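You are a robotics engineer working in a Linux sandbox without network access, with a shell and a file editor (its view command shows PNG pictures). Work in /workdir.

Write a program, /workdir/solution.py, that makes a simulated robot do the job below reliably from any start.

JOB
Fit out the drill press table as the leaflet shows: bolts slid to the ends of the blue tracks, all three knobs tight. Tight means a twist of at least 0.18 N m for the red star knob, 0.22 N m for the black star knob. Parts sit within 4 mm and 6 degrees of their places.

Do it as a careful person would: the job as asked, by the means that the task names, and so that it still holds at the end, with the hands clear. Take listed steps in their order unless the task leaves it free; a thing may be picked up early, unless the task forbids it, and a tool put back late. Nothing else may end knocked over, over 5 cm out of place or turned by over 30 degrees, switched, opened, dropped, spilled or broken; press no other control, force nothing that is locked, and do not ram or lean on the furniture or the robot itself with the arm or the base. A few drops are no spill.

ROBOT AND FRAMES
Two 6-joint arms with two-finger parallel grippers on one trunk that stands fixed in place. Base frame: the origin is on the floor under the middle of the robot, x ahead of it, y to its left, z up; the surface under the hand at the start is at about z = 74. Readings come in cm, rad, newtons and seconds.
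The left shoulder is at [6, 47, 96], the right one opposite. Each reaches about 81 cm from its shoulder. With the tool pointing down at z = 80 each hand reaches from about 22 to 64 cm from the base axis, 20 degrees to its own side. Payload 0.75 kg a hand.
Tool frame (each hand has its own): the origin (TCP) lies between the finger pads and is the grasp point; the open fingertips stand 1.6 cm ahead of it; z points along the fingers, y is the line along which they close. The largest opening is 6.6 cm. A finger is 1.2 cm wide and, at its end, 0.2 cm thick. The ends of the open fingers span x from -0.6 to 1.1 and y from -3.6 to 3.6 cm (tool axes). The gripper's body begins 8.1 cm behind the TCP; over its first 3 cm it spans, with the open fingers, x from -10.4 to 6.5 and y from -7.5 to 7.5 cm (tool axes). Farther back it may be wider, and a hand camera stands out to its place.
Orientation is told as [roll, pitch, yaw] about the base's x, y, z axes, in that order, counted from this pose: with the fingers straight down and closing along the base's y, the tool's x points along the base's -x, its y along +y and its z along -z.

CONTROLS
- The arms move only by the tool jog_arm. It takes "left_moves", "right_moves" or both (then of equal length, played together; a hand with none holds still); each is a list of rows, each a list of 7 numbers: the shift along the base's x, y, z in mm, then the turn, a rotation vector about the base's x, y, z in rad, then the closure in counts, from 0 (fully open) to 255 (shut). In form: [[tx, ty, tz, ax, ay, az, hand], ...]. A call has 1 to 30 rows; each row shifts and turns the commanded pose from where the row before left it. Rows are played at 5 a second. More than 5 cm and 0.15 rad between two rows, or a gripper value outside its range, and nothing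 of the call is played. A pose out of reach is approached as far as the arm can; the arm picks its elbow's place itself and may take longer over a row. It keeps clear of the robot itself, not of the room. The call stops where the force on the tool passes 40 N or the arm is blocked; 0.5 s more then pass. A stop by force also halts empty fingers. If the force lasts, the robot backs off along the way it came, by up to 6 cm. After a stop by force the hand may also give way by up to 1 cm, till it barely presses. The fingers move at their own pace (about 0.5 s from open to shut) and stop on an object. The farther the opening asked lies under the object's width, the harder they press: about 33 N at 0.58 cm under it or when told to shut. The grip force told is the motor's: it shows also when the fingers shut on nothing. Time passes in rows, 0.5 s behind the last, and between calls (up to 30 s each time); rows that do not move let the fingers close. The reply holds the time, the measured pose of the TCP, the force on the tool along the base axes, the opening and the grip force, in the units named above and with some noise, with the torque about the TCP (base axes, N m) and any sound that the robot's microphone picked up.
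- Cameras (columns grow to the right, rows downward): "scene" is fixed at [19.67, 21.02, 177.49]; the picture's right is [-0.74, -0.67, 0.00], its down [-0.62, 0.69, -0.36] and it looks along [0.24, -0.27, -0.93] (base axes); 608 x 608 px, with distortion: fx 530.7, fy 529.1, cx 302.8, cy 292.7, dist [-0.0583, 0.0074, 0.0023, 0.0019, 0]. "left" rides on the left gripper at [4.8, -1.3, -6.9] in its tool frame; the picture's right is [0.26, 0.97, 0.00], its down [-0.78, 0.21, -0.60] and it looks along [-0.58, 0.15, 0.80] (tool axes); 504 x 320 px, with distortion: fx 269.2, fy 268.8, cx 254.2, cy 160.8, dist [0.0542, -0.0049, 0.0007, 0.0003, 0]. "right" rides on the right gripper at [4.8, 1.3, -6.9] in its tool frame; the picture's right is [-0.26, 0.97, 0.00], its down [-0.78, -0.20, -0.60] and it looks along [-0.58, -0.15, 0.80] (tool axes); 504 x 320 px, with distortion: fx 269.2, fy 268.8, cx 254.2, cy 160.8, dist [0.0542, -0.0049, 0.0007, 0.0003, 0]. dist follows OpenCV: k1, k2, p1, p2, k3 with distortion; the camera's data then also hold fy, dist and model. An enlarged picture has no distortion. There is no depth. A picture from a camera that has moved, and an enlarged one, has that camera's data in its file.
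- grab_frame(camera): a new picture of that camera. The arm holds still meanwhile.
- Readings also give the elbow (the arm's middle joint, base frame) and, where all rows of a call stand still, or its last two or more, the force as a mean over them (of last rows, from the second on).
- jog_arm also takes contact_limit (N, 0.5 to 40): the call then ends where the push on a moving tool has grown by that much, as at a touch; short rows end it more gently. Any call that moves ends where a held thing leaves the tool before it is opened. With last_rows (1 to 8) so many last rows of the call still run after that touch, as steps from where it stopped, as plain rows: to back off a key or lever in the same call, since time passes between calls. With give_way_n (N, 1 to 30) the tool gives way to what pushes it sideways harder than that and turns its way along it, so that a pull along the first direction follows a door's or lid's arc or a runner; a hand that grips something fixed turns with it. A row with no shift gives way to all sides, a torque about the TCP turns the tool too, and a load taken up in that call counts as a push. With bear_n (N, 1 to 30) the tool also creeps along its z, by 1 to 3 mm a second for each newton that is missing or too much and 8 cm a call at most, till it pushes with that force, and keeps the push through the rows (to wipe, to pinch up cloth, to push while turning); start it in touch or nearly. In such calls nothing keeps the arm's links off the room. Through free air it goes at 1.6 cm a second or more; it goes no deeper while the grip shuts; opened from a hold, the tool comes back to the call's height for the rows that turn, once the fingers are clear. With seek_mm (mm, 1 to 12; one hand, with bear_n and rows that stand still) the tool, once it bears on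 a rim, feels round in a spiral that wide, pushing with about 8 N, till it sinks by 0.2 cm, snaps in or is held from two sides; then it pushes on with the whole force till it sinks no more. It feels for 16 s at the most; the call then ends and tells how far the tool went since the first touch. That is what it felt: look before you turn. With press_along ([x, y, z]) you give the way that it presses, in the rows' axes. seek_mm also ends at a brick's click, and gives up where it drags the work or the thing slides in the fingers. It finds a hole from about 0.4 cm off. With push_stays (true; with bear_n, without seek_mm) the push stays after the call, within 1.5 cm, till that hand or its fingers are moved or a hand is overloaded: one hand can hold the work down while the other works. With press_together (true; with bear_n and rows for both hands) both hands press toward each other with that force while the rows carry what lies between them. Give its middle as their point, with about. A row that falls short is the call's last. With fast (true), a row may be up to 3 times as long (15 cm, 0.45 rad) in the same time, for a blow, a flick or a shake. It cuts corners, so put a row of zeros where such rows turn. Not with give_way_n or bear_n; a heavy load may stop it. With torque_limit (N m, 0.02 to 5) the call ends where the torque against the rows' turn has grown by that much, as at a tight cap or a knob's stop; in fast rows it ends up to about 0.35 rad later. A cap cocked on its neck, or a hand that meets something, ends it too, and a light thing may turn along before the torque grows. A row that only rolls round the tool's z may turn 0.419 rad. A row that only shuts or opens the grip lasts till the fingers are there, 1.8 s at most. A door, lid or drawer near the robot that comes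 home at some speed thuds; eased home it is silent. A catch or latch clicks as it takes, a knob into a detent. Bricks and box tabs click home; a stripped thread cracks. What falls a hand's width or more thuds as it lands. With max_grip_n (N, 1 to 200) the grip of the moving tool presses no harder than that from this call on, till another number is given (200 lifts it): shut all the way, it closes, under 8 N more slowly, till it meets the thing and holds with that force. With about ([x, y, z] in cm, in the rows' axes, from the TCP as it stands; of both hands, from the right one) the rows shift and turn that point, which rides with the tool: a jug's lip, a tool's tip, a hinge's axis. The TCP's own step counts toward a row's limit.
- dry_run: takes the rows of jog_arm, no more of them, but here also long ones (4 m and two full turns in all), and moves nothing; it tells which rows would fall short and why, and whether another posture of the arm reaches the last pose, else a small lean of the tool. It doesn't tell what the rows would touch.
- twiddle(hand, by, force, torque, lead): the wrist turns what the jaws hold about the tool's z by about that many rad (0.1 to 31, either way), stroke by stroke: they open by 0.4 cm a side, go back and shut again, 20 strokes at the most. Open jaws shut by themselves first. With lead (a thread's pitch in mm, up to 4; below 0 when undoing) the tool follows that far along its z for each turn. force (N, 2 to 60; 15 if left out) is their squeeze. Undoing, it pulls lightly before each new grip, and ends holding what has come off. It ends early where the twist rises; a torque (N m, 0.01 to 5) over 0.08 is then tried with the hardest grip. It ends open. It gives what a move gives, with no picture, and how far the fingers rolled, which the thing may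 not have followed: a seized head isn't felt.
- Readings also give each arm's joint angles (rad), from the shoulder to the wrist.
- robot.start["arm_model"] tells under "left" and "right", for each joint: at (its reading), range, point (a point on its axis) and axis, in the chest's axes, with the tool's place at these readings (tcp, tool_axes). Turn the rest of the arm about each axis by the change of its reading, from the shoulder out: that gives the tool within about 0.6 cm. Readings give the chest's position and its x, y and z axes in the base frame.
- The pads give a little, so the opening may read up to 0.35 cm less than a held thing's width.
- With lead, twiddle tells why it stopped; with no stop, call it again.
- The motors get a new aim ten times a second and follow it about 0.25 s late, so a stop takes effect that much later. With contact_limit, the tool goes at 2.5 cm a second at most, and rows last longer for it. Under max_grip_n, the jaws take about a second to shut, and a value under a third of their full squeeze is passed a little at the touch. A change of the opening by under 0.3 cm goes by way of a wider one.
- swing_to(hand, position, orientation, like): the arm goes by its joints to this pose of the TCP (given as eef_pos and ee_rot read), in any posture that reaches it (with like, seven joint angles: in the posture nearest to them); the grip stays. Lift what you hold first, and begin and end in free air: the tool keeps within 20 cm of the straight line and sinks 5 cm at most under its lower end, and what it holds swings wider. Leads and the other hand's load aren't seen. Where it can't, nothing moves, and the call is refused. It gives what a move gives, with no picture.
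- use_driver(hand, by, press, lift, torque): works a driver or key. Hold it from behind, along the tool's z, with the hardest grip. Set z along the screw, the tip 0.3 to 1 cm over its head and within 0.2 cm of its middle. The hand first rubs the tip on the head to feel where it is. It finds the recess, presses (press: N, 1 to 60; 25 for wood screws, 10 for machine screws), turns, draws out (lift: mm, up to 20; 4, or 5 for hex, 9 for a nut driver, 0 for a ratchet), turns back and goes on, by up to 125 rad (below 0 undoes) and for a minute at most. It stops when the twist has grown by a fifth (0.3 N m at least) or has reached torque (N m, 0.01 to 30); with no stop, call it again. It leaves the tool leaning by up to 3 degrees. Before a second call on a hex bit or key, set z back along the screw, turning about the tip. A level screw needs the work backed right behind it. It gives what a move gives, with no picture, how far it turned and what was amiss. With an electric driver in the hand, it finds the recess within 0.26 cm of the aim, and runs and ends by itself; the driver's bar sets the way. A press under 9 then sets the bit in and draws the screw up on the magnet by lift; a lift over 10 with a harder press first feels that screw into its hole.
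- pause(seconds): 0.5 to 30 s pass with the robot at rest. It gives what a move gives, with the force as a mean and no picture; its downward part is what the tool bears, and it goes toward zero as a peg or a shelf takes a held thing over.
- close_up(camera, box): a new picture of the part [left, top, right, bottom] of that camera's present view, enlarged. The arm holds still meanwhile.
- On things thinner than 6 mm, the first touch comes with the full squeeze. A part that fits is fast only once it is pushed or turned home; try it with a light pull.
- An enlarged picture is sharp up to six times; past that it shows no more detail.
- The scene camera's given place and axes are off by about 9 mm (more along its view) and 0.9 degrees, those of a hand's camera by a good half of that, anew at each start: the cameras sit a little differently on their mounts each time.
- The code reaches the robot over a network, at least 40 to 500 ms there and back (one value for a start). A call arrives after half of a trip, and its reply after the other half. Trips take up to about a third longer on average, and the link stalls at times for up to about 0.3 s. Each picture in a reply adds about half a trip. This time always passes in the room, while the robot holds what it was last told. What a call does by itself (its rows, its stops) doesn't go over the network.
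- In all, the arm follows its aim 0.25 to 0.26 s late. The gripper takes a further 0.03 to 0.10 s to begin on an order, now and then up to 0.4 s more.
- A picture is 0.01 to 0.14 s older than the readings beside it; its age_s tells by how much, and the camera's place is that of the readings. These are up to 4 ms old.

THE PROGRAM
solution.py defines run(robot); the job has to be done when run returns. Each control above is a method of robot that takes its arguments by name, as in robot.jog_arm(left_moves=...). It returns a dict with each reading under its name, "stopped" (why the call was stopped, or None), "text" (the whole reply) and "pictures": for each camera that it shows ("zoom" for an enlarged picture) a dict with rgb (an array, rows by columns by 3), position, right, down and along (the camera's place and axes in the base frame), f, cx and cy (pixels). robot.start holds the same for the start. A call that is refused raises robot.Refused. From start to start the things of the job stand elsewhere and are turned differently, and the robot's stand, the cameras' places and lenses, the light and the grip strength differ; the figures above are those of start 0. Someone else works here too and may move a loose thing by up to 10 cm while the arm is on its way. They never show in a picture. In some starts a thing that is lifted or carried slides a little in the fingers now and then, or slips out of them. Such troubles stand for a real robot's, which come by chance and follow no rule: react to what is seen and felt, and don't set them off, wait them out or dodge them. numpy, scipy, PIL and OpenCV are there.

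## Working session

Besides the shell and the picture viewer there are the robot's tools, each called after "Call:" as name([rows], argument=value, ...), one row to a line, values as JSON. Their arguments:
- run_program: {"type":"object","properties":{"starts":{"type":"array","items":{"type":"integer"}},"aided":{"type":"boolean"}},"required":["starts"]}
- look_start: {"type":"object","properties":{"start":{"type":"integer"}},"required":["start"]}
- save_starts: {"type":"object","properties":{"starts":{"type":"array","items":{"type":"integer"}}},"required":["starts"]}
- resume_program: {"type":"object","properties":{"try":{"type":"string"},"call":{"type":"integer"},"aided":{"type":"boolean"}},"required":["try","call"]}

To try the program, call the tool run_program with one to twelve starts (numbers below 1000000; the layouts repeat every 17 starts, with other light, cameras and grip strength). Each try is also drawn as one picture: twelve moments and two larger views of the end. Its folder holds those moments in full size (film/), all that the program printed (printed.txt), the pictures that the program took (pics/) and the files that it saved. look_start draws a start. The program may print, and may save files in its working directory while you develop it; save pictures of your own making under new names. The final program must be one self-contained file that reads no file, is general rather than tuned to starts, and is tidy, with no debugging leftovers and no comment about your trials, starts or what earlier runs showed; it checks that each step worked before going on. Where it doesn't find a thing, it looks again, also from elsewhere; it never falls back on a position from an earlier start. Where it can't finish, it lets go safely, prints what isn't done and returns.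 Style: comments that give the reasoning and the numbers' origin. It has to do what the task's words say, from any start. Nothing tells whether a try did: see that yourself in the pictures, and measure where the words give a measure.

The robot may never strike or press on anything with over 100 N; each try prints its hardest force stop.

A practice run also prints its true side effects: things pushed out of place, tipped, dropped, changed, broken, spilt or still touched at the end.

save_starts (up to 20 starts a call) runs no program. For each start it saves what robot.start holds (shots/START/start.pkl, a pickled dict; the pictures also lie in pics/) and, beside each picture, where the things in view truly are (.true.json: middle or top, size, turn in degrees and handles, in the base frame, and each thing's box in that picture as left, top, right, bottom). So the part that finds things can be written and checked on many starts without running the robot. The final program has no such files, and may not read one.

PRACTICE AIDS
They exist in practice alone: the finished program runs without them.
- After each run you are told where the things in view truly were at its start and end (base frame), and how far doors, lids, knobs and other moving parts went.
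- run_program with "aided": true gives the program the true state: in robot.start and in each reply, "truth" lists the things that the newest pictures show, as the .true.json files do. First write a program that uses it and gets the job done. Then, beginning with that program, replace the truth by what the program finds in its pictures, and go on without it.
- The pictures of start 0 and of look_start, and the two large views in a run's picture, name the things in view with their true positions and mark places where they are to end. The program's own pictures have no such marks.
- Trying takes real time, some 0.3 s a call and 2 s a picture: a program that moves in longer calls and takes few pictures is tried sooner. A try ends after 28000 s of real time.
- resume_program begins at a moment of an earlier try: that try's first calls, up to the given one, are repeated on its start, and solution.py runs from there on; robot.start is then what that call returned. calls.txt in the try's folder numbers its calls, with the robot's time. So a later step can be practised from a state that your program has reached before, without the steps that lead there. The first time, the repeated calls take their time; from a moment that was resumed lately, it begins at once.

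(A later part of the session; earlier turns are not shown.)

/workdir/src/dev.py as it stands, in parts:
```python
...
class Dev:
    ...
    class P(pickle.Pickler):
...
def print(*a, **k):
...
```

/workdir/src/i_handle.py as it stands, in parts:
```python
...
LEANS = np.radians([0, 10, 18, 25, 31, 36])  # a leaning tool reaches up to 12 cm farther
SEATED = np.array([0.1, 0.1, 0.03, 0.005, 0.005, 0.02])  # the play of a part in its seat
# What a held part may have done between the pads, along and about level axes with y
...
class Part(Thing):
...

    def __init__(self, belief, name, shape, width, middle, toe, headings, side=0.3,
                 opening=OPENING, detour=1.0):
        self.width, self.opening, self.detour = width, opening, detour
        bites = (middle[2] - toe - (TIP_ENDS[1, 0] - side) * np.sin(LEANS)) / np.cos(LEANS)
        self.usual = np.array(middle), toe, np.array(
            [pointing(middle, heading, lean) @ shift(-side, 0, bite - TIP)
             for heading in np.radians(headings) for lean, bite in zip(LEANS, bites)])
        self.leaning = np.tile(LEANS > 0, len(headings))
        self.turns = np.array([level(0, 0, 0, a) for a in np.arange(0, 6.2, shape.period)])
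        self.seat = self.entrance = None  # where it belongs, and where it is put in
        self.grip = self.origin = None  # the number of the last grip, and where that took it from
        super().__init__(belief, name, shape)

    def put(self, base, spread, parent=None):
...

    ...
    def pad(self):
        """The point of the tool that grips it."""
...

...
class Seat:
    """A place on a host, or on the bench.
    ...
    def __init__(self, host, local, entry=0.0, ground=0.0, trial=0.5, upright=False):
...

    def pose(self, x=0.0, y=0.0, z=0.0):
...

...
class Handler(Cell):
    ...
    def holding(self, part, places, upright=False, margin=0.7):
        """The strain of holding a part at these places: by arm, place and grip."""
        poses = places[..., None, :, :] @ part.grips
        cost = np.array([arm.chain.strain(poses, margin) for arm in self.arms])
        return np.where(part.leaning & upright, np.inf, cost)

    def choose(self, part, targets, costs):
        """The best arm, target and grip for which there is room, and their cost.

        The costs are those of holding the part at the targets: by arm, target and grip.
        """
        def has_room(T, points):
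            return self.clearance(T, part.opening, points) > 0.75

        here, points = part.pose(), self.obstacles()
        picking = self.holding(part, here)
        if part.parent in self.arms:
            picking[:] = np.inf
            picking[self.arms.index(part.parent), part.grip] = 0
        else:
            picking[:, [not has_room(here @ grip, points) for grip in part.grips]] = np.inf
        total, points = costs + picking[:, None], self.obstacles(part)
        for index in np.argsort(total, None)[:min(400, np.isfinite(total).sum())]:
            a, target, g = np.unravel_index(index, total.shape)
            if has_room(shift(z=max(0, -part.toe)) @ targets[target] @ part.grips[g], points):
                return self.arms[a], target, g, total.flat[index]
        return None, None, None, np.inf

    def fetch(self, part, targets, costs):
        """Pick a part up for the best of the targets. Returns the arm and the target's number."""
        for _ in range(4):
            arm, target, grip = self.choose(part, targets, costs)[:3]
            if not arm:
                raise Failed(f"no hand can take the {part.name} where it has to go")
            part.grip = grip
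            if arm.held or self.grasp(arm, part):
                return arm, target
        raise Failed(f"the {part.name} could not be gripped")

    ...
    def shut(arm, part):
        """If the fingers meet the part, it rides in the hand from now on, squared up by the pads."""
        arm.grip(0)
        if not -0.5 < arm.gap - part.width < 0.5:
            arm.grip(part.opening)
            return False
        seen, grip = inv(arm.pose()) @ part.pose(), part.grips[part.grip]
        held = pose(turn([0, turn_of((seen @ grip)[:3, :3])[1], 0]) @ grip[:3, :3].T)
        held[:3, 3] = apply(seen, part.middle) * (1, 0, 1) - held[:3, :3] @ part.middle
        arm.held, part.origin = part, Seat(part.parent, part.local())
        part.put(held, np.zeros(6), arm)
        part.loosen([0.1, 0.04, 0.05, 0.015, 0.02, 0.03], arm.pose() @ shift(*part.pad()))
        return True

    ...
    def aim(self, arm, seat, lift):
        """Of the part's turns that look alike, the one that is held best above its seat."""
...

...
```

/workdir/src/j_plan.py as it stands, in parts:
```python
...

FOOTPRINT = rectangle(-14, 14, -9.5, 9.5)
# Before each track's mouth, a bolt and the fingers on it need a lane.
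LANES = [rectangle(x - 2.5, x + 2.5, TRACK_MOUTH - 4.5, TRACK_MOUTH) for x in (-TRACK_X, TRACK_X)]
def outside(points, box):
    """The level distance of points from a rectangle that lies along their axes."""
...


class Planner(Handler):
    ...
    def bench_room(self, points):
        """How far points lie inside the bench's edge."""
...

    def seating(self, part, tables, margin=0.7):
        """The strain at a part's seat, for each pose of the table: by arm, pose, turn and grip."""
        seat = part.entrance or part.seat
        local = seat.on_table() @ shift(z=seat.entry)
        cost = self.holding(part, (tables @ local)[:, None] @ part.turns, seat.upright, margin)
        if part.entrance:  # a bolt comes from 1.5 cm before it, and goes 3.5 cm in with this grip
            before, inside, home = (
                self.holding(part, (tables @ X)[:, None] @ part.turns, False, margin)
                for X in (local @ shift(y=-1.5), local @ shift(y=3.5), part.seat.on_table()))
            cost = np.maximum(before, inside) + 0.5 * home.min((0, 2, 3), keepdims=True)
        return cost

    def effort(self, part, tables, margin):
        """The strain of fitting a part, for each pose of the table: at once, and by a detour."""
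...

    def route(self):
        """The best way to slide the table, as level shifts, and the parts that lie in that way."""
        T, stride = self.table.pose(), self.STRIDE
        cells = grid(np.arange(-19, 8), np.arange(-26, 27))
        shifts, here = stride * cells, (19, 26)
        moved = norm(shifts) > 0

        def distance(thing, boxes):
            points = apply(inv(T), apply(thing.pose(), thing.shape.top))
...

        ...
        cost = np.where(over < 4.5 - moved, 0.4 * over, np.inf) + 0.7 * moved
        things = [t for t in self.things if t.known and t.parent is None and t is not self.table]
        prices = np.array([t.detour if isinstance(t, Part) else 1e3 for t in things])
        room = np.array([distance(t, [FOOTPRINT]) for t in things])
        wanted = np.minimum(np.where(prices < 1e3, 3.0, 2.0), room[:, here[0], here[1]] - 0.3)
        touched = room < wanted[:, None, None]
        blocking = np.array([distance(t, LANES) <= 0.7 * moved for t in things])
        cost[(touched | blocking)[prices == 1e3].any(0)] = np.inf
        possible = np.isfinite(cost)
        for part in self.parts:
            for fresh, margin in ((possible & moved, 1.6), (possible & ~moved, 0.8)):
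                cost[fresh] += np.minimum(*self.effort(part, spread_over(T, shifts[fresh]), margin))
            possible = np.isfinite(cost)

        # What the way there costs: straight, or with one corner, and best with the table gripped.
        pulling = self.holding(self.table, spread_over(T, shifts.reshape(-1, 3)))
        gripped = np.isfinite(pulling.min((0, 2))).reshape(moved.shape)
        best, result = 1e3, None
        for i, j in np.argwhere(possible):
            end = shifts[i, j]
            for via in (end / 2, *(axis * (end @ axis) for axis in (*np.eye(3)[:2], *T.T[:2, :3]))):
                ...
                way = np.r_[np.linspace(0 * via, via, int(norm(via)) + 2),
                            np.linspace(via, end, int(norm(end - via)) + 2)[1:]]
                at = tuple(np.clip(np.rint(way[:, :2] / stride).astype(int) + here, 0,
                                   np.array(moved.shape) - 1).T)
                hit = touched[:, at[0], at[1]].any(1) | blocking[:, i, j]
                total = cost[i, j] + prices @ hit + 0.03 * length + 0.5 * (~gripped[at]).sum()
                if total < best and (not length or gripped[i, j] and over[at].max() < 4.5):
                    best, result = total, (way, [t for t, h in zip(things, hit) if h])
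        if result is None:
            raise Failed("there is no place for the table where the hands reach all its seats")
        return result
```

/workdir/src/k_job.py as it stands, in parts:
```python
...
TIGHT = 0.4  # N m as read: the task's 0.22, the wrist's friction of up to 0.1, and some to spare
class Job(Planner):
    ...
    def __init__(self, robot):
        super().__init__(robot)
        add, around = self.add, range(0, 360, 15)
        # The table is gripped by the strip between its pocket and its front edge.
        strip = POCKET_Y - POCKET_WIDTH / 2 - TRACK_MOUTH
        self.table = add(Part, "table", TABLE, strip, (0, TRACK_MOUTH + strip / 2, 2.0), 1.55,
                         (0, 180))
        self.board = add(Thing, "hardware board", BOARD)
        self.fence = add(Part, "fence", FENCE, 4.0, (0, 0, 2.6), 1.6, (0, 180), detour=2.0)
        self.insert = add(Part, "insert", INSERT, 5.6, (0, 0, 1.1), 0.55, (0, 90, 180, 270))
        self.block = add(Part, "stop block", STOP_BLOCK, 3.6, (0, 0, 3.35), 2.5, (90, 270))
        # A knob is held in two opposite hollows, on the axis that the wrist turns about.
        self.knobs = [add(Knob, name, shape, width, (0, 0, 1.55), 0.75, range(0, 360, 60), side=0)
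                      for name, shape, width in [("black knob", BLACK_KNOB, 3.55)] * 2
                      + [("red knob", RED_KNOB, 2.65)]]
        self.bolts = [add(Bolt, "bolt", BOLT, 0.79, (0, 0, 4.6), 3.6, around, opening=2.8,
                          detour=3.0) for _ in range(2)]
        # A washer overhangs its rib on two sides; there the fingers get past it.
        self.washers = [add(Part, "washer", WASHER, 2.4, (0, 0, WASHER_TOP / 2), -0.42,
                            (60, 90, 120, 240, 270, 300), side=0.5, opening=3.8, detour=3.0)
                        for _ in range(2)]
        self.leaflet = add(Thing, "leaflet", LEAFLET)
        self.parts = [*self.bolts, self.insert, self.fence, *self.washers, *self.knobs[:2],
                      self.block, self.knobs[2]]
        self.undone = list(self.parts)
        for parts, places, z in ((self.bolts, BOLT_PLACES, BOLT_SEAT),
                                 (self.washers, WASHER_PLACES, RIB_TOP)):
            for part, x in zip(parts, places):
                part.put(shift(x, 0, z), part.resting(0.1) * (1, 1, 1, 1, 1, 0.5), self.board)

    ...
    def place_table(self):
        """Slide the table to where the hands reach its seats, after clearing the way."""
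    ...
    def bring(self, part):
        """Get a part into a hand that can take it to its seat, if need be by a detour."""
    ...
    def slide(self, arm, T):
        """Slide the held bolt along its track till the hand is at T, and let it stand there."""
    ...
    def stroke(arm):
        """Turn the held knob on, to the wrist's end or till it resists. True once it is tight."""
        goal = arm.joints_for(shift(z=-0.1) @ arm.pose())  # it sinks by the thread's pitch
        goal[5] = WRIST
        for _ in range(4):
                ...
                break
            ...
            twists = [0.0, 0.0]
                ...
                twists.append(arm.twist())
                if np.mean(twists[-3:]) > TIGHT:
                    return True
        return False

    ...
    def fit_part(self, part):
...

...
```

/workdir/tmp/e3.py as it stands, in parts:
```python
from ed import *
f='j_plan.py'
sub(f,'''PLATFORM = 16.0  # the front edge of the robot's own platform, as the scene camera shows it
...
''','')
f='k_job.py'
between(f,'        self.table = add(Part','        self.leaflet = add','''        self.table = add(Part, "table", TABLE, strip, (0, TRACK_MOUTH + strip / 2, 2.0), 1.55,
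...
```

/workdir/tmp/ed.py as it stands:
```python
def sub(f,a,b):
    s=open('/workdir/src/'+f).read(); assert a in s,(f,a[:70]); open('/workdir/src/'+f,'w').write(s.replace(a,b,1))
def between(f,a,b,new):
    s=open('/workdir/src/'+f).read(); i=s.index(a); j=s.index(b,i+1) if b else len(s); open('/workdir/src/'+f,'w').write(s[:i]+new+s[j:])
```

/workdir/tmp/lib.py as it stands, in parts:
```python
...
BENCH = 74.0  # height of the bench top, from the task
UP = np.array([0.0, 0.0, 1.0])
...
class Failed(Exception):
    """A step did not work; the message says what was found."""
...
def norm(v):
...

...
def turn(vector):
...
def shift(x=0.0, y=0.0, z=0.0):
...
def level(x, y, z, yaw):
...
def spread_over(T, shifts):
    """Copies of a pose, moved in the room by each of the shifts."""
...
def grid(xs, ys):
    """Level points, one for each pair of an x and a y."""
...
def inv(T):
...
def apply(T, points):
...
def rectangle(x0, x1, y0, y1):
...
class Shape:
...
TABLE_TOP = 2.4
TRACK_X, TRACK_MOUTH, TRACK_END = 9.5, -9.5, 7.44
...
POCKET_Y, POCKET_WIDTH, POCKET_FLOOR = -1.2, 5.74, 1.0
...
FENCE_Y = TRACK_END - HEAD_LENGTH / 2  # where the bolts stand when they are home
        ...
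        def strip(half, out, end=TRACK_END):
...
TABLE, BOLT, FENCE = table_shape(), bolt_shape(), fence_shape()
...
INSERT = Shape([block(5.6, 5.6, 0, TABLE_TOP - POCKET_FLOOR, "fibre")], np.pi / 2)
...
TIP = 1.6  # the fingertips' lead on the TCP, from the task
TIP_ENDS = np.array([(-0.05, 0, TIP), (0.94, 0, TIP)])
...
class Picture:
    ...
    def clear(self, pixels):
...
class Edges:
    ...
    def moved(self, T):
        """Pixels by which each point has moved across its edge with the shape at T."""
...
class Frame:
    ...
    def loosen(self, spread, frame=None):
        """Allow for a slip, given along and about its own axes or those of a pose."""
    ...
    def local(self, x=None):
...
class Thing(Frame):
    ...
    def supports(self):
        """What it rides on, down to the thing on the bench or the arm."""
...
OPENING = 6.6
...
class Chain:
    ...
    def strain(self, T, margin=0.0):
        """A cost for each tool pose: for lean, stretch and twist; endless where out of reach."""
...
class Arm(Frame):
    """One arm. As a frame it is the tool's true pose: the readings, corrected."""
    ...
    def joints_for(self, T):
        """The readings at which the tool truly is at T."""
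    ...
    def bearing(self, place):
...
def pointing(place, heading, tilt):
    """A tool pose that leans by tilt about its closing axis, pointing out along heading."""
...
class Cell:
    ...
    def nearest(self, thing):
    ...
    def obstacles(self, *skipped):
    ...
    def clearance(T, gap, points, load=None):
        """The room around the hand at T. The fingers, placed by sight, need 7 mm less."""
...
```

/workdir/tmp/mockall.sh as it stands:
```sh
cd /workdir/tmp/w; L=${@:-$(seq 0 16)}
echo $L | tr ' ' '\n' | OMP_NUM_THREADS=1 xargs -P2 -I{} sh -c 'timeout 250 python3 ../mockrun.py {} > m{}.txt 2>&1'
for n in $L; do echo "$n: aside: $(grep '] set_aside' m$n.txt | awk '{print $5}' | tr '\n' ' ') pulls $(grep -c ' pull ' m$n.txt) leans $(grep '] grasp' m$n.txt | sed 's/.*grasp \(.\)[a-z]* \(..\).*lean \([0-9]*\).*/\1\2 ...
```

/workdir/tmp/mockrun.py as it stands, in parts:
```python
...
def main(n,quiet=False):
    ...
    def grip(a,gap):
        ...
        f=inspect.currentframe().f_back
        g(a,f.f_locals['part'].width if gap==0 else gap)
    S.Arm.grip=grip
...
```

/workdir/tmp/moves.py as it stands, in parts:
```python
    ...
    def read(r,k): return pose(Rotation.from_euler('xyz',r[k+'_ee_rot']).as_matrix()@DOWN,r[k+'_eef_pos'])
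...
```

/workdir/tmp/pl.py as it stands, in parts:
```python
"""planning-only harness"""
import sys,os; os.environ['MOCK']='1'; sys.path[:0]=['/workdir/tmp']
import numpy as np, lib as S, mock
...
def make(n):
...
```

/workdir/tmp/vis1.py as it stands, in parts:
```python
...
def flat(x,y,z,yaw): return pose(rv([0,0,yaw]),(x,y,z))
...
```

```bash
cd /workdir; cp -r src tmp/src_v17; cat > tmp/e2.py <<'EOF'
from ed import *
between('i_handle.py','''    def __init__(self, belief, name, shape, width, middle''','''        self.turns = np.array''','''    def __init__(self, belief, name, shape, width, middle, toe, headings, side=0.3,
                 opening=OPENING, detour=1.0, cants=(0,)):
        self.width, self.opening, self.detour = width, opening, detour
        cant, heading, lean = np.array(list(itertools.product(cants, headings, LEANS))).T
        bite = (middle[2] - toe - (TIP_ENDS[1, 0] - side) * np.sin(lean)) / np.cos(lean)
        self.usual = np.array(middle), toe, np.array(
            [pointing(middle, h, a) @ pose(turn([c, 0, 0])) @ shift(-side, 0, b - TIP)
             for h, a, c, b in zip(np.radians(heading), lean, cant, bite)])
        self.leaning, self.canted = lean > 0, cant != 0
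''')
sub('i_handle.py','''SEATED = ''','''# A part with only one pair of faces to grip may lie where leaning gains nothing. Canted
# across those faces, the tool reaches 4 cm farther; that is good enough to fetch it closer.
CANTS = (0, 0.2, -0.2)
SEATED = ''')
between('i_handle.py','''        cost = np.array([arm.chain.strain(poses, margin)''','''    def fetch(''','''        cost = np.array([arm.chain.strain(poses, margin) for arm in self.arms])
        return np.where(part.leaning & upright, np.inf, cost + 2 * part.canted)

    def has_room(self, part, T, points):
        return self.clearance(T, part.opening, points) > 0.75

    def picking(self, part):
        """The strain of taking hold of a part, by arm and grip; endless where there is no room."""
        here, points = part.pose(), self.obstacles()
        cost = self.holding(part, here)
        if part.parent in self.arms:
            cost[:] = np.inf
            cost[self.arms.index(part.parent), part.grip] = 0
        else:
            cost[:, [not self.has_room(part, here @ grip, points) for grip in part.grips]] = np.inf
        return cost

    def choose(self, part, targets, costs):
        """The best arm, target and grip for which there is room, and their cost.

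        The costs are those of holding the part at the targets: by arm, target and grip.
        """
        total, points = costs + self.picking(part)[:, None], self.obstacles(part)
        for index in np.argsort(total, None)[:min(600, np.isfinite(total).sum())]:
            a, target, g = np.unravel_index(index, total.shape)
            T = shift(z=max(0, -part.toe)) @ targets[target] @ part.grips[g]
            if self.has_room(part, T, points):
                return self.arms[a], target, g, total.flat[index]
        return None, None, None, np.inf

''')
sub('i_handle.py','''        part.loosen([0.1, 0.04, 0.05, 0.015, 0.02, 0.03], arm.pose() @ shift(*part.pad()))''',
'''        part.loosen([0.1, 0.04, 0.05, 0.015 + 0.1 * part.canted[part.grip], 0.02, 0.03],
                    arm.pose() @ shift(*part.pad()))''')
between('j_plan.py','''        return cost

    def effort''','''    def route(''','''        return np.where(part.canted, np.inf, cost)

    @staticmethod
    def rests(part):
        """Poses on the table's top, in its axes, at which a part can change hands or grips.

        Small parts stand on the front strip. The fence lies across, clear of the bolts.
        """
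        places = grid((-5, 0, 5), (-6.6, -3.5, -0.5) if part.shape is FENCE else (-6.6,))
        bolts = grid((-TRACK_X, TRACK_X), (FENCE_Y,))[:, 0] + (TABLE_TOP + 0.1) * UP
        rests = [level(x, y, TABLE_TOP, yaw) for x, y, _ in places.reshape(-1, 3)
                 for yaw in np.arange(0, part.shape.period - 0.01, np.pi / 6)]
        return np.array([T for T in rests if part.shape.hull.distance(apply(inv(T), bolts)) > 2])

    def onward(self, part, tables, margin):
        """The strain of seating a held part, at once or by a rest: by arm, table pose and grip."""
        seating = self.seating(part, tables, margin).min(2)
        resting = self.holding(part, tables[:, None] @ self.rests(part), margin=margin + 0.7)
        anew = (resting + seating[:, :, None]).min((0, 3))
        return np.minimum(seating, (resting + anew[..., None]).min(2) + part.detour)

    def effort(self, part, tables, margin):
        """The strain of fitting a part, for each pose of the table."""
        # What crowds it now may be gone when its turn comes. If it is out of reach, the
        # other parts still get their due.
        picking = np.minimum(self.picking(part), self.holding(part, part.pose()) + 2)
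        picking = picking if np.isfinite(picking).any() else np.zeros(picking.shape)
        return (picking[:, None] + self.onward(part, tables, margin)).min((0, 2))

    def spots(self, part, reserved):
        """Poses at which a part can be set down on the bench, with room for the fingers."""
        places = grid(np.arange(20, 60, 2.0), np.arange(-54, 55, 2.0)).reshape(-1, 3) + BENCH * UP
        foot = part.shape.top[::len(part.shape.top) // 40] * (1, 1, 0)
        tree, found = cKDTree(np.r_[self.obstacles(part), reserved][:, :2]), []
        for yaw in np.arange(0, part.shape.period - 0.01, np.pi / 6):
            feet = places[:, None] + apply(level(0, 0, 0, yaw), foot)
            free = ((tree.query(feet[..., :2])[0].min(1) > 3.5 - 0.1 * part.shape.radius)
                    & (self.bench_room(feet).min(1) > 2))
            found.append(spread_over(level(0, 0, 0, yaw), places[free]))
        return np.concatenate(found)

    def detours(self, part, way):
        """Spots clear of the table's way, and the strain of going by each to the part's seat."""
        ground = np.concatenate([grid(*(np.linspace(*box[[0, 2], i], 15) for i in (0, 1)))
                                 for box in (FOOTPRINT, *LANES)]).reshape(-1, 3)
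        table = self.table.pose()
        spots = self.spots(part, (apply(table, ground) + way[:, None]).reshape(-1, 3))
        if not way.any():  # on a table that is to move, it would be in the pulling hand's way
            spots = np.r_[spots, table @ self.rests(part)]
        holding = self.holding(part, spots, margin=1.4)
        onward = self.onward(part, spread_over(table, way[-1:]), 0.7)
        onward = np.minimum((holding + onward).min((0, 2)), 50)
        far = norm(spots[:, :2, 3] - part.pose()[:2, 3])
        return spots, holding + (onward + 0.005 * far)[:, None]

''')
sub('j_plan.py','''        for part in self.parts:
            for fresh, margin in ((possible & moved, 1.6), (possible & ~moved, 0.8)):
                cost[fresh] += np.minimum(*self.effort(part, spread_over(T, shifts[fresh]), margin))
''','''        for part in self.undone[::-1]:  # the knobs rule out the most
            for fresh, margin in ((possible & moved, 1.6), (possible & ~moved, 0.8)):
                cost[fresh] += self.effort(part, spread_over(T, shifts[fresh]), margin)
''')
sub('k_job.py','''(0, 0, 2.6), 1.6, (0, 180), detour=2.0)''','''(0, 0, 2.6), 1.6, (0, 180), detour=2.0,
                         cants=CANTS)''')
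sub('k_job.py','''(0, 0, 3.35), 2.5, (90, 270))''','''(0, 0, 3.35), 2.5, (90, 270),
                         cants=CANTS)''')
EOF
PYTHONPATH=tmp python3 tmp/e2.py && ./build.sh dev
cat > tmp/tele.py <<'EOF'
"""Teleporting run of the plan: python3 tele.py layouts... ; env P=seed moves one thing by up to 10 cm on its first approach"""
import sys,os,time; sys.path[:0]=['/workdir/tmp']
import numpy as np, lib as S
from pl import make
log=[]; rng=None; victim=None
def place(arm,T): arm.q=arm.joints_for(T)
def nudge(j,part):
    global victim
    t=(part.supports() or [part])[-1]
    if t is not victim or not isinstance(t,S.Thing): return False
    victim=None; P=t.pose(); pts=np.concatenate([S.apply(o.pose(),o.shape.top) for o in j.things if o.known and o is not t and t not in o.supports()]); pts=pts[pts[:,2]<82]; tree=S.cKDTree(pts[:,:2])
    for _ in range(200):
        a=rng.uniform(0,6.28); d=rng.uniform(4,10); Q=S.shift(d*np.cos(a),d*np.sin(a),0)@P@S.level(0,0,0,rng.uniform(-.3,.3)); f=S.apply(Q,t.shape.top)
        if tree.query(f[:,:2])[0].min()>2 and j.bench_room(f).min()>0: t.put(Q,np.zeros(6)); log.append('MOVED-%s(%.0f,%.0f)'%(t.name[:3],*Q[:2,3])); return True
    return False
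def grasp(j,arm,part):
    if nudge(j,part): return False
    g=part.grips[part.grip]; place(arm,part.pose()@g); arm.held=part; part.origin=S.Seat(part.parent,part.local()); part.put(S.inv(arm.pose())@part.pose(),np.zeros(6),arm)
    log.append('%s%s%.0f%s'%(arm.side[0],part.name[:2],np.degrees(np.arccos(-g[2,2])),'c'*int(part.canted[part.grip]))); return True
def lower(j,arm,seat):
    f=j.aim(arm,seat,seat.entry); place(arm,seat.pose()@f@S.inv(arm.held.local()))
    if seat is not arm.held.seat: log[-1]+='>T' if seat.host else '>B'
def pull(j,way):
    table=j.table; places=S.spread_over(table.pose(),way); worst=np.maximum.accumulate(j.holding(table,places),1)
    if np.isinf(worst[:,:3].min((0,2))).any():
        if nudge(j,table): return
        arm=j.nearest(table); pl=S.apply(table.pose(),(0,S.POCKET_Y,S.POCKET_FLOOR+.3))
        st=arm.chain.strain(np.array([S.pointing(pl,arm.bearing(pl),l)@S.shift(*-S.TIP_ENDS.mean(0)) for l in S.LEANS]))
        if np.isinf(st.min()): raise S.Failed('table out of reach')
        log.append('HOOK%.0f'%np.degrees(S.LEANS[st.argmin()])); table.put(S.shift(*way[:7][-1])@table.pose(),np.zeros(6)); return
    arm,last=j.fetch(table,places,worst-0.3*np.arange(len(way))[:,None]); arm.held=None
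    T=table.pose(); table.put(places[last] if S.norm((T-places[0])[:3,3])<1.5 else T,np.zeros(6)); log[-1]+='(%.0f,%.0f)'%tuple(table.pose()[:2,3])
def feed(j,bolt):
    arm=j.bring(bolt); f=j.aim(arm,bolt.entrance,0); place(arm,bolt.entrance.pose()@f@S.inv(bolt.local())); j.slide(arm,bolt.entrance.pose(0,3.5,0)@f@S.inv(bolt.local()))
J=S.Job; J.grasp=grasp; J.lower=lower; J.pull=pull; J.feed=feed; J.inspect=lambda *a:None; J.stroke=lambda *a:True
S.Arm.proceed=lambda a,T,*k:place(a,T); S.Arm.grip=S.Arm.relax=S.Arm.follow=lambda *a,**k:True; S.Arm.line=lambda *a:None
def main(n,seed):
    global rng,victim
    log.clear(); t=time.time(); j=make(n); victim=None
    if seed: rng=np.random.default_rng(seed*100+n); victim=[j.table,j.board,j.fence,j.insert,j.block,*j.knobs][rng.integers(8)]
    try:
        j.place_table()
        for p in j.parts: j.fit_part(p)
    except S.Failed as e: log.append('FAILED %s'%e)
    print(n,' '.join(log),'%.0fs'%(time.time()-t),flush=True)
for n in sys.argv[1:]: main(int(n),int(os.environ.get('P',0)))
EOF
cat > tmp/teleall.sh <<'EOF'
cd /workdir; export OMP_NUM_THREADS=1; (python3 tmp/tele.py 0 2 4 6 8 10 12 14 16 > tmp/w/ta.txt 2>&1 & python3 tmp/tele.py 1 3 5 7 9 11 13 15 > tmp/w/tb.txt 2>&1; wait); sort -n tmp/w/ta.txt tmp/w/tb.txt
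EOF
time bash tmp/teleall.sh
```

```text
0 HOOK18 lta31(35,-5) rbo31 lbo0 rbo0 rbo0 lin10 lfe10 rwa0 rwa0 rbl0 rbl0 lst0 rre31>B rre0 23s
1 lta0(39,-2) rbo25 lbo10 rbo18>T lbo18 rbo31 lin10 lfe31 rwa0 rwa0 rbl0 rbl0 lst18 rre0 17s
2 lst0>B lbl0>B lta0(31,15) lbo18 lbo0 lbo25 lbo0 lin0 lfe0 rwa0>B lwa0 rwa0 lbl0 rbl18>B rbl0 lst0 rre0>B lre0 20s
3 lfe0>B lta0(36,1) rbo25 lbo0 rbo10 rbo0 lin0 lfe18 rwa31 rwa0 rbl36>B rbl0 rbl0>T lbl0 lst18 rre0 22s
4 lta31(34,5) rbo18>T lbo10 lbo0 rbo18 rbo10 lin0 lfe0 rwa25 rwa0 rbl18>T lbl0 rbl0 lst0 rre25>T lre0 16s
5 rre0>B rta18(36,-4) rbo10 lbo0 rbo0 rbo0 lin10 lfe25 rwa18 rwa0 rbl0>T lbl0 rbl0 lst10>T rst0 rre0 23s
6 lin0>B rre0>B lta0(32,-3) rbo36 rbo18 rbo18 rbo10 lin0 lfe0>T rfe0 rwa10 rwa0 rbl0 rbl0 lst18 rre0 22s
7 rre0>B rta18(37,-3) rbo10 lbo0 rbo0 rbo0 lin10 lfe25 rwa25 rwa0 rbl0 rbl0>T lbl0 lst11c>T rst0 rre0 25s
8 rbl0>B lta0(38,4) rbo25>T lbo10 lbo0 rbo36 rbo18 lin0 lfe0>B lfe0 rwa10 rwa0 lbl25>T lbl0 rbl0 lst0 rre0 23s
9 FAILED there is no place for the table where the hands reach all its seats 4s
10 FAILED there is no place for the table where the hands reach all its seats 5s
11 lta18(41,-9) rbo25 rbo18 rbo0 rbo0 lin25 lfe10>T rfe0 rwa0 rwa0 rbl0 rbl0 lst10>T rst0 rre25>B rre0 16s
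12 lta25(38,-7) rbo10 rbo0 rbo31 rbo18 lin18 lfe11c>T rfe0 rwa10 rwa10 rbl0 rbl0 lst0>T rst0 rre0 16s
13 rre0>B HOOK10 lta31(39,-3) rta10(36,-7) rbo25 lbo10 rbo10 rbo0 lin18 lfe10 rwa10 rwa0 rbl0 rbl0 lst0 rre0 32s
14 rbl0>B rre0>B lta0(38,-7) rbo31 rbo18 rbo10 rbo0 lin18 lfe18>T rfe0 rwa0 rwa0 rbl0 rbl0 lst0>T rst0 rre0 24s
15 rre0>B rta0(41,-13) rbo0 rbo0 rbo0 rbo0 lin0>B rin10 lfe25>T rfe0 rwa0 rwa0 rbl10>T rbl0 rbl0 lst0>B rst18 rre0 23s
16 rbl0>B lta18(38,-9) rbo10 rbo0 rbo25 rbo18 lin0>T rin0 lfe10>T rfe0 rwa10 rwa10 rbl0 rbl0 lst0>T rst0 rre0 23s
real	2m54.261s
user	5m13.739s
sys	0m2.406s
```

```bash
cd /workdir; cat > tmp/t1.py <<'EOF'
import sys; sys.path[:0]=['/workdir/tmp']
import numpy as np, lib as S
from pl import make
np.set_printoptions(precision=1,suppress=True,linewidth=200)
for n in map(int,sys.argv[1:]):
    j=make(n); T=j.table.pose(); sh=S.grid(np.arange(-21,7,3.),np.arange(-21,22,3.)); tb=S.spread_over(T,sh.reshape(-1,3))
    E=np.array([j.effort(p,tb,1.6) for p in j.parts]).reshape(10,*sh.shape[:2]); G=np.isfinite(j.holding(j.table,tb).min((0,2))).reshape(sh.shape[:2])
    print(n,'y',sh[0,::-1,1]+T[1,3])
    for i in range(sh.shape[0])[::-1]:
        print('%3.0f'%(T[0,3]+sh[i,0,0]),' '.join((('%.0f'%E[:,i,k].sum() if np.isfinite(E[:,i,k]).all() else ''.join('bBifwWkKsr'[m] for m in range(10) if np.isinf(E[m,i,k])))+'!'*(not G[i,k])).rjust(9) for k in range(sh.shape[1])[::-1]))
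EOF
python3 tmp/t1.py 9 10
```

```text
9 y [ 24.9  21.9  18.9  15.9  12.9   9.9   6.9   3.9   0.9  -2.1  -5.1  -8.1 -11.1 -14.1 -17.1]
 51   bBwWkKr  bBwWkKr!  bBwWkKr!   bBwkKr!    bwkKr!    bwkKr!    bwkKr!     bwkKr     bfwkr     bfwkr    bifwkr     bifkr     bifkr     bifks      ifks
 48   bBwWkKr   bBwWkKr    bBwkKr    bwkKr!    bwkKr!     wkKr!     bwkKr      bwkr      bwkr     bfwkr      bfkr     bifkr       ifk       ifk      ifks
 45   bBwWkKr   bBwWkKr     bwkKr     bwkKr     wkKr!      wkKr      wkKr       wkr      bwkr       bkr       bkr       ikr       ifk       ifk      ifks
 42   bBwWkKr    bwWkKr     bwkKr         w      wkKr      wkKr       wkr        kr        kr       bkr        kr         k       ifk       ifk        if
 39   bBwWkKr     bwkKr        bw         w         w         w        kr        kr        kr        kr         k         k        ik        if        if
 36    bwWkKr     bwkKr         w         w         w        15        15        kr        kr        kr         k         k         8        if        if
 33    bwWkKr       bwW         w         w        17        10        11        11        kr         k         k         k         7         i        if
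 30    bwWkKr       wWK       wWK         K         K         K         K         K         K        kK        kK         K         K         K        iK
 27   bBwWkKr      BwWK       BWK       BWK       BWK       BWK       BWK       BWK       BWK      BWkK      BWkK       BWK       BWK      BfWK    BifWKs
 24 bBfwWkKsr  BfwWkKsr    BfWKsr    BfWKsr    BfWKsr     BfWKr     BfWKr     BfWKr     BfWKr     BfWKr     BfWKr     BfWKr     BfWKr     BfWKr    BifWKr
10 y [33.4 30.4 27.4 24.4 21.4 18.4 15.4 12.4  9.4  6.4  3.4  0.4 -2.6 -5.6 -8.6]
 53     BwWkK     BwWkK     BwWkK     BwWkK    BwWkK!    BwWkK!     BwkK!    bBwkK!    bBwkK!    bBwkK!   bBwkKr!    biwkr!   bifwkr!    bifkr!    bifksr
 50     BwWkK     BwWkK     BwWkK     BwWkK     BwWkK      BwkK      BwkK     BwkK!     BwkK!      wkK!      bwk!     bwkr!      bikr     bifkr     bifkr
 47     BwWkK     BwWkK     BwWkK     BwWkK      BwkK      BwkK      BwkK      BwkK       wkK       wk!       wk!         k       bkr      bikr     bifkr
 44     BwWkK     BwWkK     BwWkK     BwWkK      BwkK      BwkK      BwkK       wkK       wkK        wk        wk         k         k       bkr       bik
 41     BwWkK     BwWkK     BwWkK      BwkK      BwkK      BwkK       wkK       wkK        wk        wk         k         k         k         k         k
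 38     BwWkK     BwWkK     BwWkK      BwkK      BwkK       wkK        wk        wk        wk        wk         k         k         k         k        16
 35     BwWkK     BwWkK     BwWkK      BwkK      BwkK       wkK        wk        wk        wk         k         k         k         k         k         8
 32     BwWkK     BwWkK     BwWkK      BwkK       wkK        wk        wk        wk        wk         k         k         k         k         5         5
 29     BwWkK     BwWkK     BwWkK      wWkK      wWkK       wkK       wkK       wkK       wkK         K        kK        kK        kK         K         K
 26  BfwWkKsr   BfwWkKr   BfwWkKr    fwWkKr    fwWkKr    fwWkKr    fwWkKr     fwkKr       fKr       fKr       fKr       fKr       fKr       fKr       fKr
```

```bash
cd /workdir; cat > tmp/e3.py <<'EOF'
from ed import *
between('j_plan.py','''        """Poses on the table's top, in its axes''','''    def onward(''','''        """Poses on the table's top, in its axes, at which a part can change hands or grips.

        They lie on the wood between tracks and pocket, and on the insert once that is in.
        """
        bolts = grid((-TRACK_X, TRACK_X), (FENCE_Y,))[:, 0] + (TABLE_TOP + 0.1) * UP
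        middle = part.shape.top[norm(part.shape.top[:, :2]) < 5]  # the fence's ends may overhang
        rests = [level(x, y, TABLE_TOP, yaw) for x in (-12.2, -6.6, 0, 6.6, 12.2)
                 for y in (-6.6, POCKET_Y) if x or y < POCKET_Y or part.shape not in (BOLT, INSERT)
                 for yaw in np.arange(0, part.shape.period - 0.01, np.pi / 6)]
        return np.array([T for T in rests if outside(apply(T, middle), FOOTPRINT).max() < 1
                         and part.shape.hull.distance(apply(inv(T), bolts)) > 2])

''')
EOF
PYTHONPATH=tmp python3 tmp/e3.py && ./build.sh dev;  python3 tmp/t1.py 9 10; python3 - <<'EOF'
import sys; sys.path[:0]=['/workdir/tmp']
import numpy as np, lib as S
from pl import make
print([round(S.apply(j.camera.pose(),j.outline)[:,0].min(),1) for j in map(make,range(17))])
EOF
```

```text
9 y [ 24.9  21.9  18.9  15.9  12.9   9.9   6.9   3.9   0.9  -2.1  -5.1  -8.1 -11.1 -14.1 -17.1]
 51   bBwWkKr  bBwWkKr!       wW!     wkKr!     wkKr!    bwkKr!     bkKr!      bkKr     bfwkr     bfwkr    bifwkr     bifkr     bifkr     bifks      ifks
 48   bBwWkKr      bBwW         w        w!     wkKr!      kKr!      bkKr       bkr       bkr      bfkr      bfkr     bifkr       ifk       ifk      ifks
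 45   bBwWkKr        wW         w         w       20!       kKr       kKr        kr       bkr       bkr      bfkr       fkr       ifk       ifk      ifks
 42       bwW        wW         w        19        14        14        15        kr        kr       bkr        kr         k        fk       ifk        if
 39        wW         w        20        16        12        11        11        12        16        kr         k         k         k        18        if
 36        wW        23        18        12        11         9        10        11         8         8         k         k        11        13         f
 33        wW        24        17        12        11         9         9         9         6         5         4         k         7        12        14
 30         K         K         K         K         K         K         K         K         K         K         K         K         K         K         K
 27       BWK       BWK       BWK       BWK       BWK       BWK       BWK       BWK       BWK       BWK       BWK       BWK       BWK      BfWK      BfWK
 24  BfwWkKsr    BfWKsr    BfWKsr    BfWKsr    BfWKsr     BfWKr     BfWKr     BfWKr     BfWKr     BfWKr     BfWKr     BfWKr     BfWKr     BfWKr     BfWKr
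10 y [33.4 30.4 27.4 24.4 21.4 18.4 15.4 12.4  9.4  6.4  3.4  0.4 -2.6 -5.6 -8.6]
 53     BwWkK     BwWkK     BwWkK     BwWkK    BwWkK!    BwWkK!     BwkK!     BwkK!     BwkK!    bBwkK!   bBwkKr!    biwkr!   bifwkr!    bifkr!    bifksr
 50     BwWkK     BwWkK     BwWkK     BwWkK     BwWkK      BwkK      BwkK     BwkK!     BwkK!      wkK!      bwk!     bwkr!      bikr      bfkr      bfkr
 47     BwWkK     BwWkK     BwWkK     BwWkK      BwkK       wkK       wkK      BwkK       wkK       wk!       wk!         k       bkr       bkr       bfk
 44     BwWkK     BwWkK     BwWkK     BwWkK        wk        wk        wk       wkK        wk         k         k         k         k        bk        bk
 41     BwWkK     BwWkK     BwWkK       Bwk        wk        wk        wk        wk         k         k         k         k         k         k         k
 38     BwWkK     BwWkK     BwWkK        wk        wk        wk        wk        12         k         k         k         k         k         k        16
 35     BwWkK     BwWkK     BwWkK        wk        wk        wk        wk         9         k         8         k         7         k         k         8
 32     BwWkK     BwWkK       wWk        wk        wk        wk        10         8         8         8         6         5         k         5         5
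 29     BwWkK     BwWkK      wWkK      wWkK       wkK         K         K         K         K         K         K         K         K         K         K
 26  BfwWkKsr   BfwWkKr    fwWkKr    fwWkKr       fKr       fKr       fKr       fKr       fKr       fKr       fKr       fKr       fKr       fKr       fKr
[np.float64(25.5), np.float64(26.0), np.float64(20.5), np.float64(25.5), np.float64(25.0), np.float64(25.0), np.float64(19.5), np.float64(25.0), np.float64(26.0), np.float64(27.0), np.float64(27.0), np.float64(26.5), np.float64(26.0), np.float64(27.0), np.float64(27.0), np.float64(26.5), np.float64(25.5)]
```

```bash
cd /workdir; sed -i 's/np.arange(0, part.shape.period - 0.01, np.pi \/ 6)/YAWS/' src/j_plan.py; python3 - <<'EOF'
import sys; sys.path.insert(0,'/workdir/tmp')
from ed import *
sub('j_plan.py','''FOOTPRINT = rectangle(-14, 14, -9.5, 9.5)
''','''YAWS = np.arange(12) * np.pi / 6  # at which a part may be set down
FOOTPRINT = rectangle(-14, 14, -9.5, 9.5)
''')
EOF
./build.sh dev; time bash tmp/teleall.sh
```

```text
Still running in the background as job /tmp/bash_jobs.1000/36e3a027ec57 (pid 9057).
```

```bash
kill -- -$(cat /tmp/bash_jobs.1000/36e3a027ec57/pid); cd /workdir; sort -n tmp/w/ta.txt tmp/w/tb.txt; cat > tmp/e4.py <<'EOF'
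from ed import *
between('j_plan.py','''    def onward(''','''    def spots(''','''    def onward(self, part, table, margin):
        """The strain of seating a held part, at once or by way of a rest: by arm and grip."""
        seating = self.seating(part, table[None], margin).min(2)
        resting = self.holding(part, table @ self.rests(part), margin=margin + 0.7)
        anew = (resting + seating).min((0, 2)) + part.detour
        return np.minimum(seating[:, 0], (resting + anew[:, None]).min(1))

    def prospect(self, part):
        """The strain of picking a part up, when what crowds it now may be gone."""
        picking = np.minimum(self.picking(part), self.holding(part, part.pose()) + 2)
        return picking if np.isfinite(picking).any() else np.full(picking.shape, 9.0)

''')
sub('j_plan.py','''        onward = self.onward(part, spread_over(table, way[-1:]), 0.7)
        onward = np.minimum((holding + onward).min((0, 2)), 50)
''','''        onward = self.onward(part, shift(*way[-1]) @ table, 0.7)
        onward = np.minimum((holding + onward[:, None]).min((0, 2)), 50)
''')
between('j_plan.py','''        possible = np.isfinite(cost)
        for part in self.undone''','''        if result is None''','''        margins = np.where(moved, 1.6, 0.8)

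        # The parts' strain is first bounded from below, as if each could change grips in the air.
        prospects, bound = [(part, self.prospect(part)) for part in self.undone], cost.copy()
        for (part, picking), margin in itertools.product(prospects[::-1], (1.6, 0.8)):
            fresh = np.isfinite(bound) & (margins == margin)
            seating = self.seating(part, spread_over(T, shifts[fresh]), margin).min(2)
            bound[fresh] += np.minimum((seating + picking[:, None]).min((0, 2)),
                                       seating.min((0, 2)) + picking.min() + part.detour)

        pulling = self.holding(self.table, spread_over(T, shifts.reshape(-1, 3)))
        gripped = np.isfinite(pulling.min((0, 2))).reshape(moved.shape)

        def ways(cell):
            """Ways to a place, straight or with one corner: their cost, and what they hit."""
            end = shifts[cell]
            for via in (end / 2, *(axis * (end @ axis) for axis in (*np.eye(3)[:2], *T.T[:2, :3]))):
                length = norm(via) + norm(end - via)
                way = np.r_[np.linspace(0 * via, via, int(norm(via)) + 2),
                            np.linspace(via, end, int(norm(end - via)) + 2)[1:]]
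                at = tuple(np.clip(np.rint(way[:, :2] / stride).astype(int) + here, 0,
                                   np.array(moved.shape) - 1).T)
                hit = touched[:, at[0], at[1]].any(1) | blocking[:, cell[0], cell[1]]
                if not length or gripped[cell] and over[at].max() < 4.5:
                    yield (prices @ hit + 0.03 * length + 0.5 * (~gripped[at]).sum(), way,
                           [t for t, h in zip(things, hit) if h])

        options = [(cell, *way) for cell in map(tuple, np.argwhere(np.isfinite(bound)))
                   for way in sorted(ways(cell), key=lambda way: way[0])[:1]]
        best, result = 1e3, None
        for cell, price, *plan in sorted(options, key=lambda o: bound[o[0]] + o[1]):
            if bound[cell] + price < best:
                table = shift(*shifts[cell]) @ T
                total = cost[cell] + price + sum((picking + self.onward(
                    part, table, margins[cell])).min() for part, picking in prospects)
                if total < best:
                    best, result = total, plan
''')
EOF
PYTHONPATH=tmp python3 tmp/e4.py && ./build.sh dev; time timeout 500 bash tmp/teleall.sh
```

```text
0 HOOK18 lta31(35,-4) rbo31 lbo0 rbo0 rbo0 lin10 lfe10 rwa0 rwa0 rbl0 rbl0 lst0 rre31>B rre0 108s
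1 lta0(39,-2) rbo25 lbo10 rbo0>T lbo18 rbo31 lin10 lfe31 rwa0 rwa0 rbl0 rbl0 lst18 rre0 29s
2 lst0>B lbl0>B lta0(33,15) lbo18 lbo0 lbo25 lbo0 lin0 lfe0 lwa36 rwa0 lbl0 rbl18>T lbl0 lst0 rre0>B lre0 75s
3 lfe0>B lta0(37,9) rbo10>T lbo0 lbo0 rbo0 rbo0 lin0 lfe0 rwa0>T lwa10 rwa0 rbl36>B rbl0 rbl0>T lbl0 lst0 rre0>T lre0 83s
4 lta31(34,5) rbo10>T lbo10 lbo0 rbo18 rbo10 lin0 lfe0 rwa25 rwa0 rbl0>T lbl0 rbl0 lst0 rre10>T lre0 52s
5 rre0>B rta18(36,-4) rbo10 lbo0 rbo0 rbo0 lin10 lfe25 rwa18 rwa0 rbl0>T lbl0 rbl0 lst10>T rst0 rre0 102s
6 lin0>B rre0>B lta0(32,-3) rbo36 rbo18 rbo18 rbo10 lin0 lfe0>T rfe0 rwa10 rwa0 rbl0 rbl0 lst18 rre0 68s
7 rre0>B rta18(37,-3) rbo10 lbo0 rbo0 rbo0 lin10 lfe25 rwa25 rwa0 rbl0 rbl0>T lbl0 lst11c>T rst0 rre0 127s
8 rbl0>B lta0(38,4) rbo25>T lbo0 lbo0 rbo36 rbo18 lin0 lfe0>B lfe0 rwa10 rwa0 rbl18>T lbl0 rbl0 lst0 rre0 48s
9 lin0>B rta25(39,7) rbo10>T lbo18 lbo10 rbo0 rbo0 lin0 lfe0 rwa0>T lwa10 rwa0 rbl0>T lbl0 rbl0 lst0 rre0>T lre0 84s
10 lfe0>B lre0>B lta18(37,12) lbo31 lbo0 rbo18 lbo10 lin0 lfe0 rwa0>T lwa10 rwa0 rbl18>T lbl0 rbl0 lst0 lre0 81s
11 lta18(41,-9) rbo25 rbo18 rbo0 rbo0 lin25 lfe10>T rfe0 rwa0 rwa0 rbl0 rbl0 lst10>T rst0 rre25>B rre0 32s
12 lta25(38,-7) rbo10 rbo0 rbo31 rbo18 lin18 lfe11c>T rfe0 rwa10 rwa10 rbl0 rbl0 lst0>T rst0 rre0 32s
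14 rbl0>B rre0>B lta0(38,-7) rbo31 rbo18 rbo10 rbo0 lin18 lfe18>T rfe0 rwa0 rwa0 rbl0 rbl0 lst0>T rst0 rre0 55s
16 rbl0>B lta18(40,-11) rbo10 rbo0 rbo25 rbo18 lin0>T rin0 lfe10>T rfe0 rwa10 rwa10 rbl0 rbl0 lst0>T rst0 rre0 56s
0 HOOK18 lta31(35,-4) rbo31 lbo0 rbo0 rbo0 lin10 lfe10 rwa0 rwa0 rbl0 rbl0 lst0 rre31>B rre0 30s
1 lta0(39,-2) rbo25 lbo10 rbo0>T lbo18 rbo31 lin10 lfe31 rwa0 rwa0 rbl0 rbl0 lst18 rre0 20s
2 lst0>B lbl0>B lta0(33,15) lbo18 lbo0 lbo25 lbo0 lin0 lfe0 lwa36 rwa0 lbl0 rbl18>T lbl0 lst0 rre0>B lre0 72s
3 lfe0>B lta0(37,9) rbo10>T lbo0 lbo0 rbo0 rbo0 lin0 lfe0 rwa0>T lwa10 rwa0 rbl36>B rbl0 rbl0>T lbl0 lst0 rre0>T lre0 43s
4 lta31(34,5) rbo10>T lbo10 lbo0 rbo18 rbo10 lin0 lfe0 rwa25 rwa0 rbl0>T lbl0 rbl0 lst0 rre10>T lre0 30s
5 rre0>B rta18(36,-4) rbo10 lbo0 rbo0 rbo0 lin10 lfe25 rwa18 rwa0 rbl0>T lbl0 rbl0 lst10>T rst0 rre0 27s
6 lin0>B rre0>B lta0(32,-3) rbo36 rbo18 rbo18 rbo10 lin0 lfe0>T rfe0 rwa10 rwa0 rbl0 rbl0 lst18 rre0 33s
7 rre0>B rta18(37,-3) rbo10 lbo0 rbo0 rbo0 lin10 lfe25 rwa25 rwa0 rbl0 rbl0>T lbl0 lst11c>T rst0 rre0 45s
8 rbl0>B lta0(38,4) rbo25>T lbo0 lbo0 rbo36 rbo18 lin0 lfe0>B lfe0 rwa10 rwa0 rbl18>T lbl0 rbl0 lst0 rre0 35s
9 lin0>B rta25(39,7) rbo10>T lbo18 lbo10 rbo0 rbo0 lin0 lfe0 rwa0>T lwa10 rwa0 rbl0>T lbl0 rbl0 lst0 rre0>T lre0 65s
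10 lfe0>B lre0>B lta18(37,12) lbo31 lbo0 rbo18 lbo10 lin0 lfe0 rwa0>T lwa10 rwa0 rbl18>T lbl0 rbl0 lst0 lre0 37s
11 lta18(41,-9) rbo25 rbo18 rbo0 rbo0 lin25 lfe10>T rfe0 rwa0 rwa0 rbl0 rbl0 lst10>T rst0 rre25>B rre0 22s
12 lta25(38,-7) rbo10 rbo0 rbo31 rbo18 lin18 lfe11c>T rfe0 rwa10 rwa10 rbl0 rbl0 lst0>T rst0 rre0 22s
13 rre0>B HOOK10 lta25(40,0) rta18(37,-9) rbo18 rbo18 rbo10 rbo0 lin10>T rin0 lfe18 rwa0 rwa0 rbl0 rbl0 lst10 rre0 53s
14 rbl0>B rre0>B lta0(38,-7) rbo31 rbo18 rbo10 rbo0 lin18 lfe18>T rfe0 rwa0 rwa0 rbl0 rbl0 lst0>T rst0 rre0 28s
15 rre0>B rta0(41,-13) rbo0 rbo0 rbo0 rbo0 lin10>T rin0 lfe25>T rfe0 rwa0 rwa0 rbl10>B rbl0 rbl0 lst0>B rst10 rre0 25s
16 rbl0>B lta18(40,-11) rbo10 rbo0 rbo25 rbo18 lin0>T rin0 lfe10>T rfe0 rwa10 rwa10 rbl0 rbl0 lst0>T rst0 rre0 28s
real	5m16.545s
user	9m28.946s
sys	0m5.956s
```

```bash
cd /workdir; python3 - <<'EOF'
import sys; sys.path.insert(0,'/workdir/tmp')
from ed import *
sub('k_job.py','''                if np.mean(twists[-3:]) > TIGHT:
                    return True
''','''                # A twist that levels off just short of it means a weak grip slipping round.
                if np.mean(twists[-3:]) > TIGHT or sum(twists[-12:]) / 12 > 0.8 * TIGHT:
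                    return True
''')
s=open('/workdir/tmp/mockrun.py').read()
s=s.replace("g(a,f.f_locals['part'].width if gap==0 else gap)","g(a,f.f_locals['part'].width if gap==0 and 'part' in f.f_locals else gap)")
open('/workdir/tmp/mockrun.py','w').write(s)
EOF
./build.sh dev; bash tmp/mockall.sh 0 7 12 3
```

```text
0: aside: knob  pulls 2 leans lta31 rbo31 lbo0 rbo0 rbo0 lin10 lfe10 rwa0 rwa0 rbl0 rbl0 lst0 rre31 rre0   end; pictures
7: aside: knob knob block  pulls 1 leans rre0 rta18 rbo10 lbo0 rbo0 rbo0 lin10 lfe25 rwa25 rwa0 rbl0 rbl0 lbl0 lst11 rst0 rre0   end; pictures
12: aside: bel block  pulls 1 leans lta25 rbo10 rbo0 rbo31 rbo18 lin18 lfe11 rfe0 rwa10 rwa10 rbl0 rbl0 lst0 rst0 rre0   end; pictures
3: aside: bel bel bel knob knob knob  pulls 1 leans lfe0 lta0 rbo10 lbo0 lbo0 rbo0 rbo0 lin0 lfe0 rwa0 lwa10 rwa10 rbl36 rbl0 rbl0 lbl0 lst0 rre0 lre0   end; pictures
```

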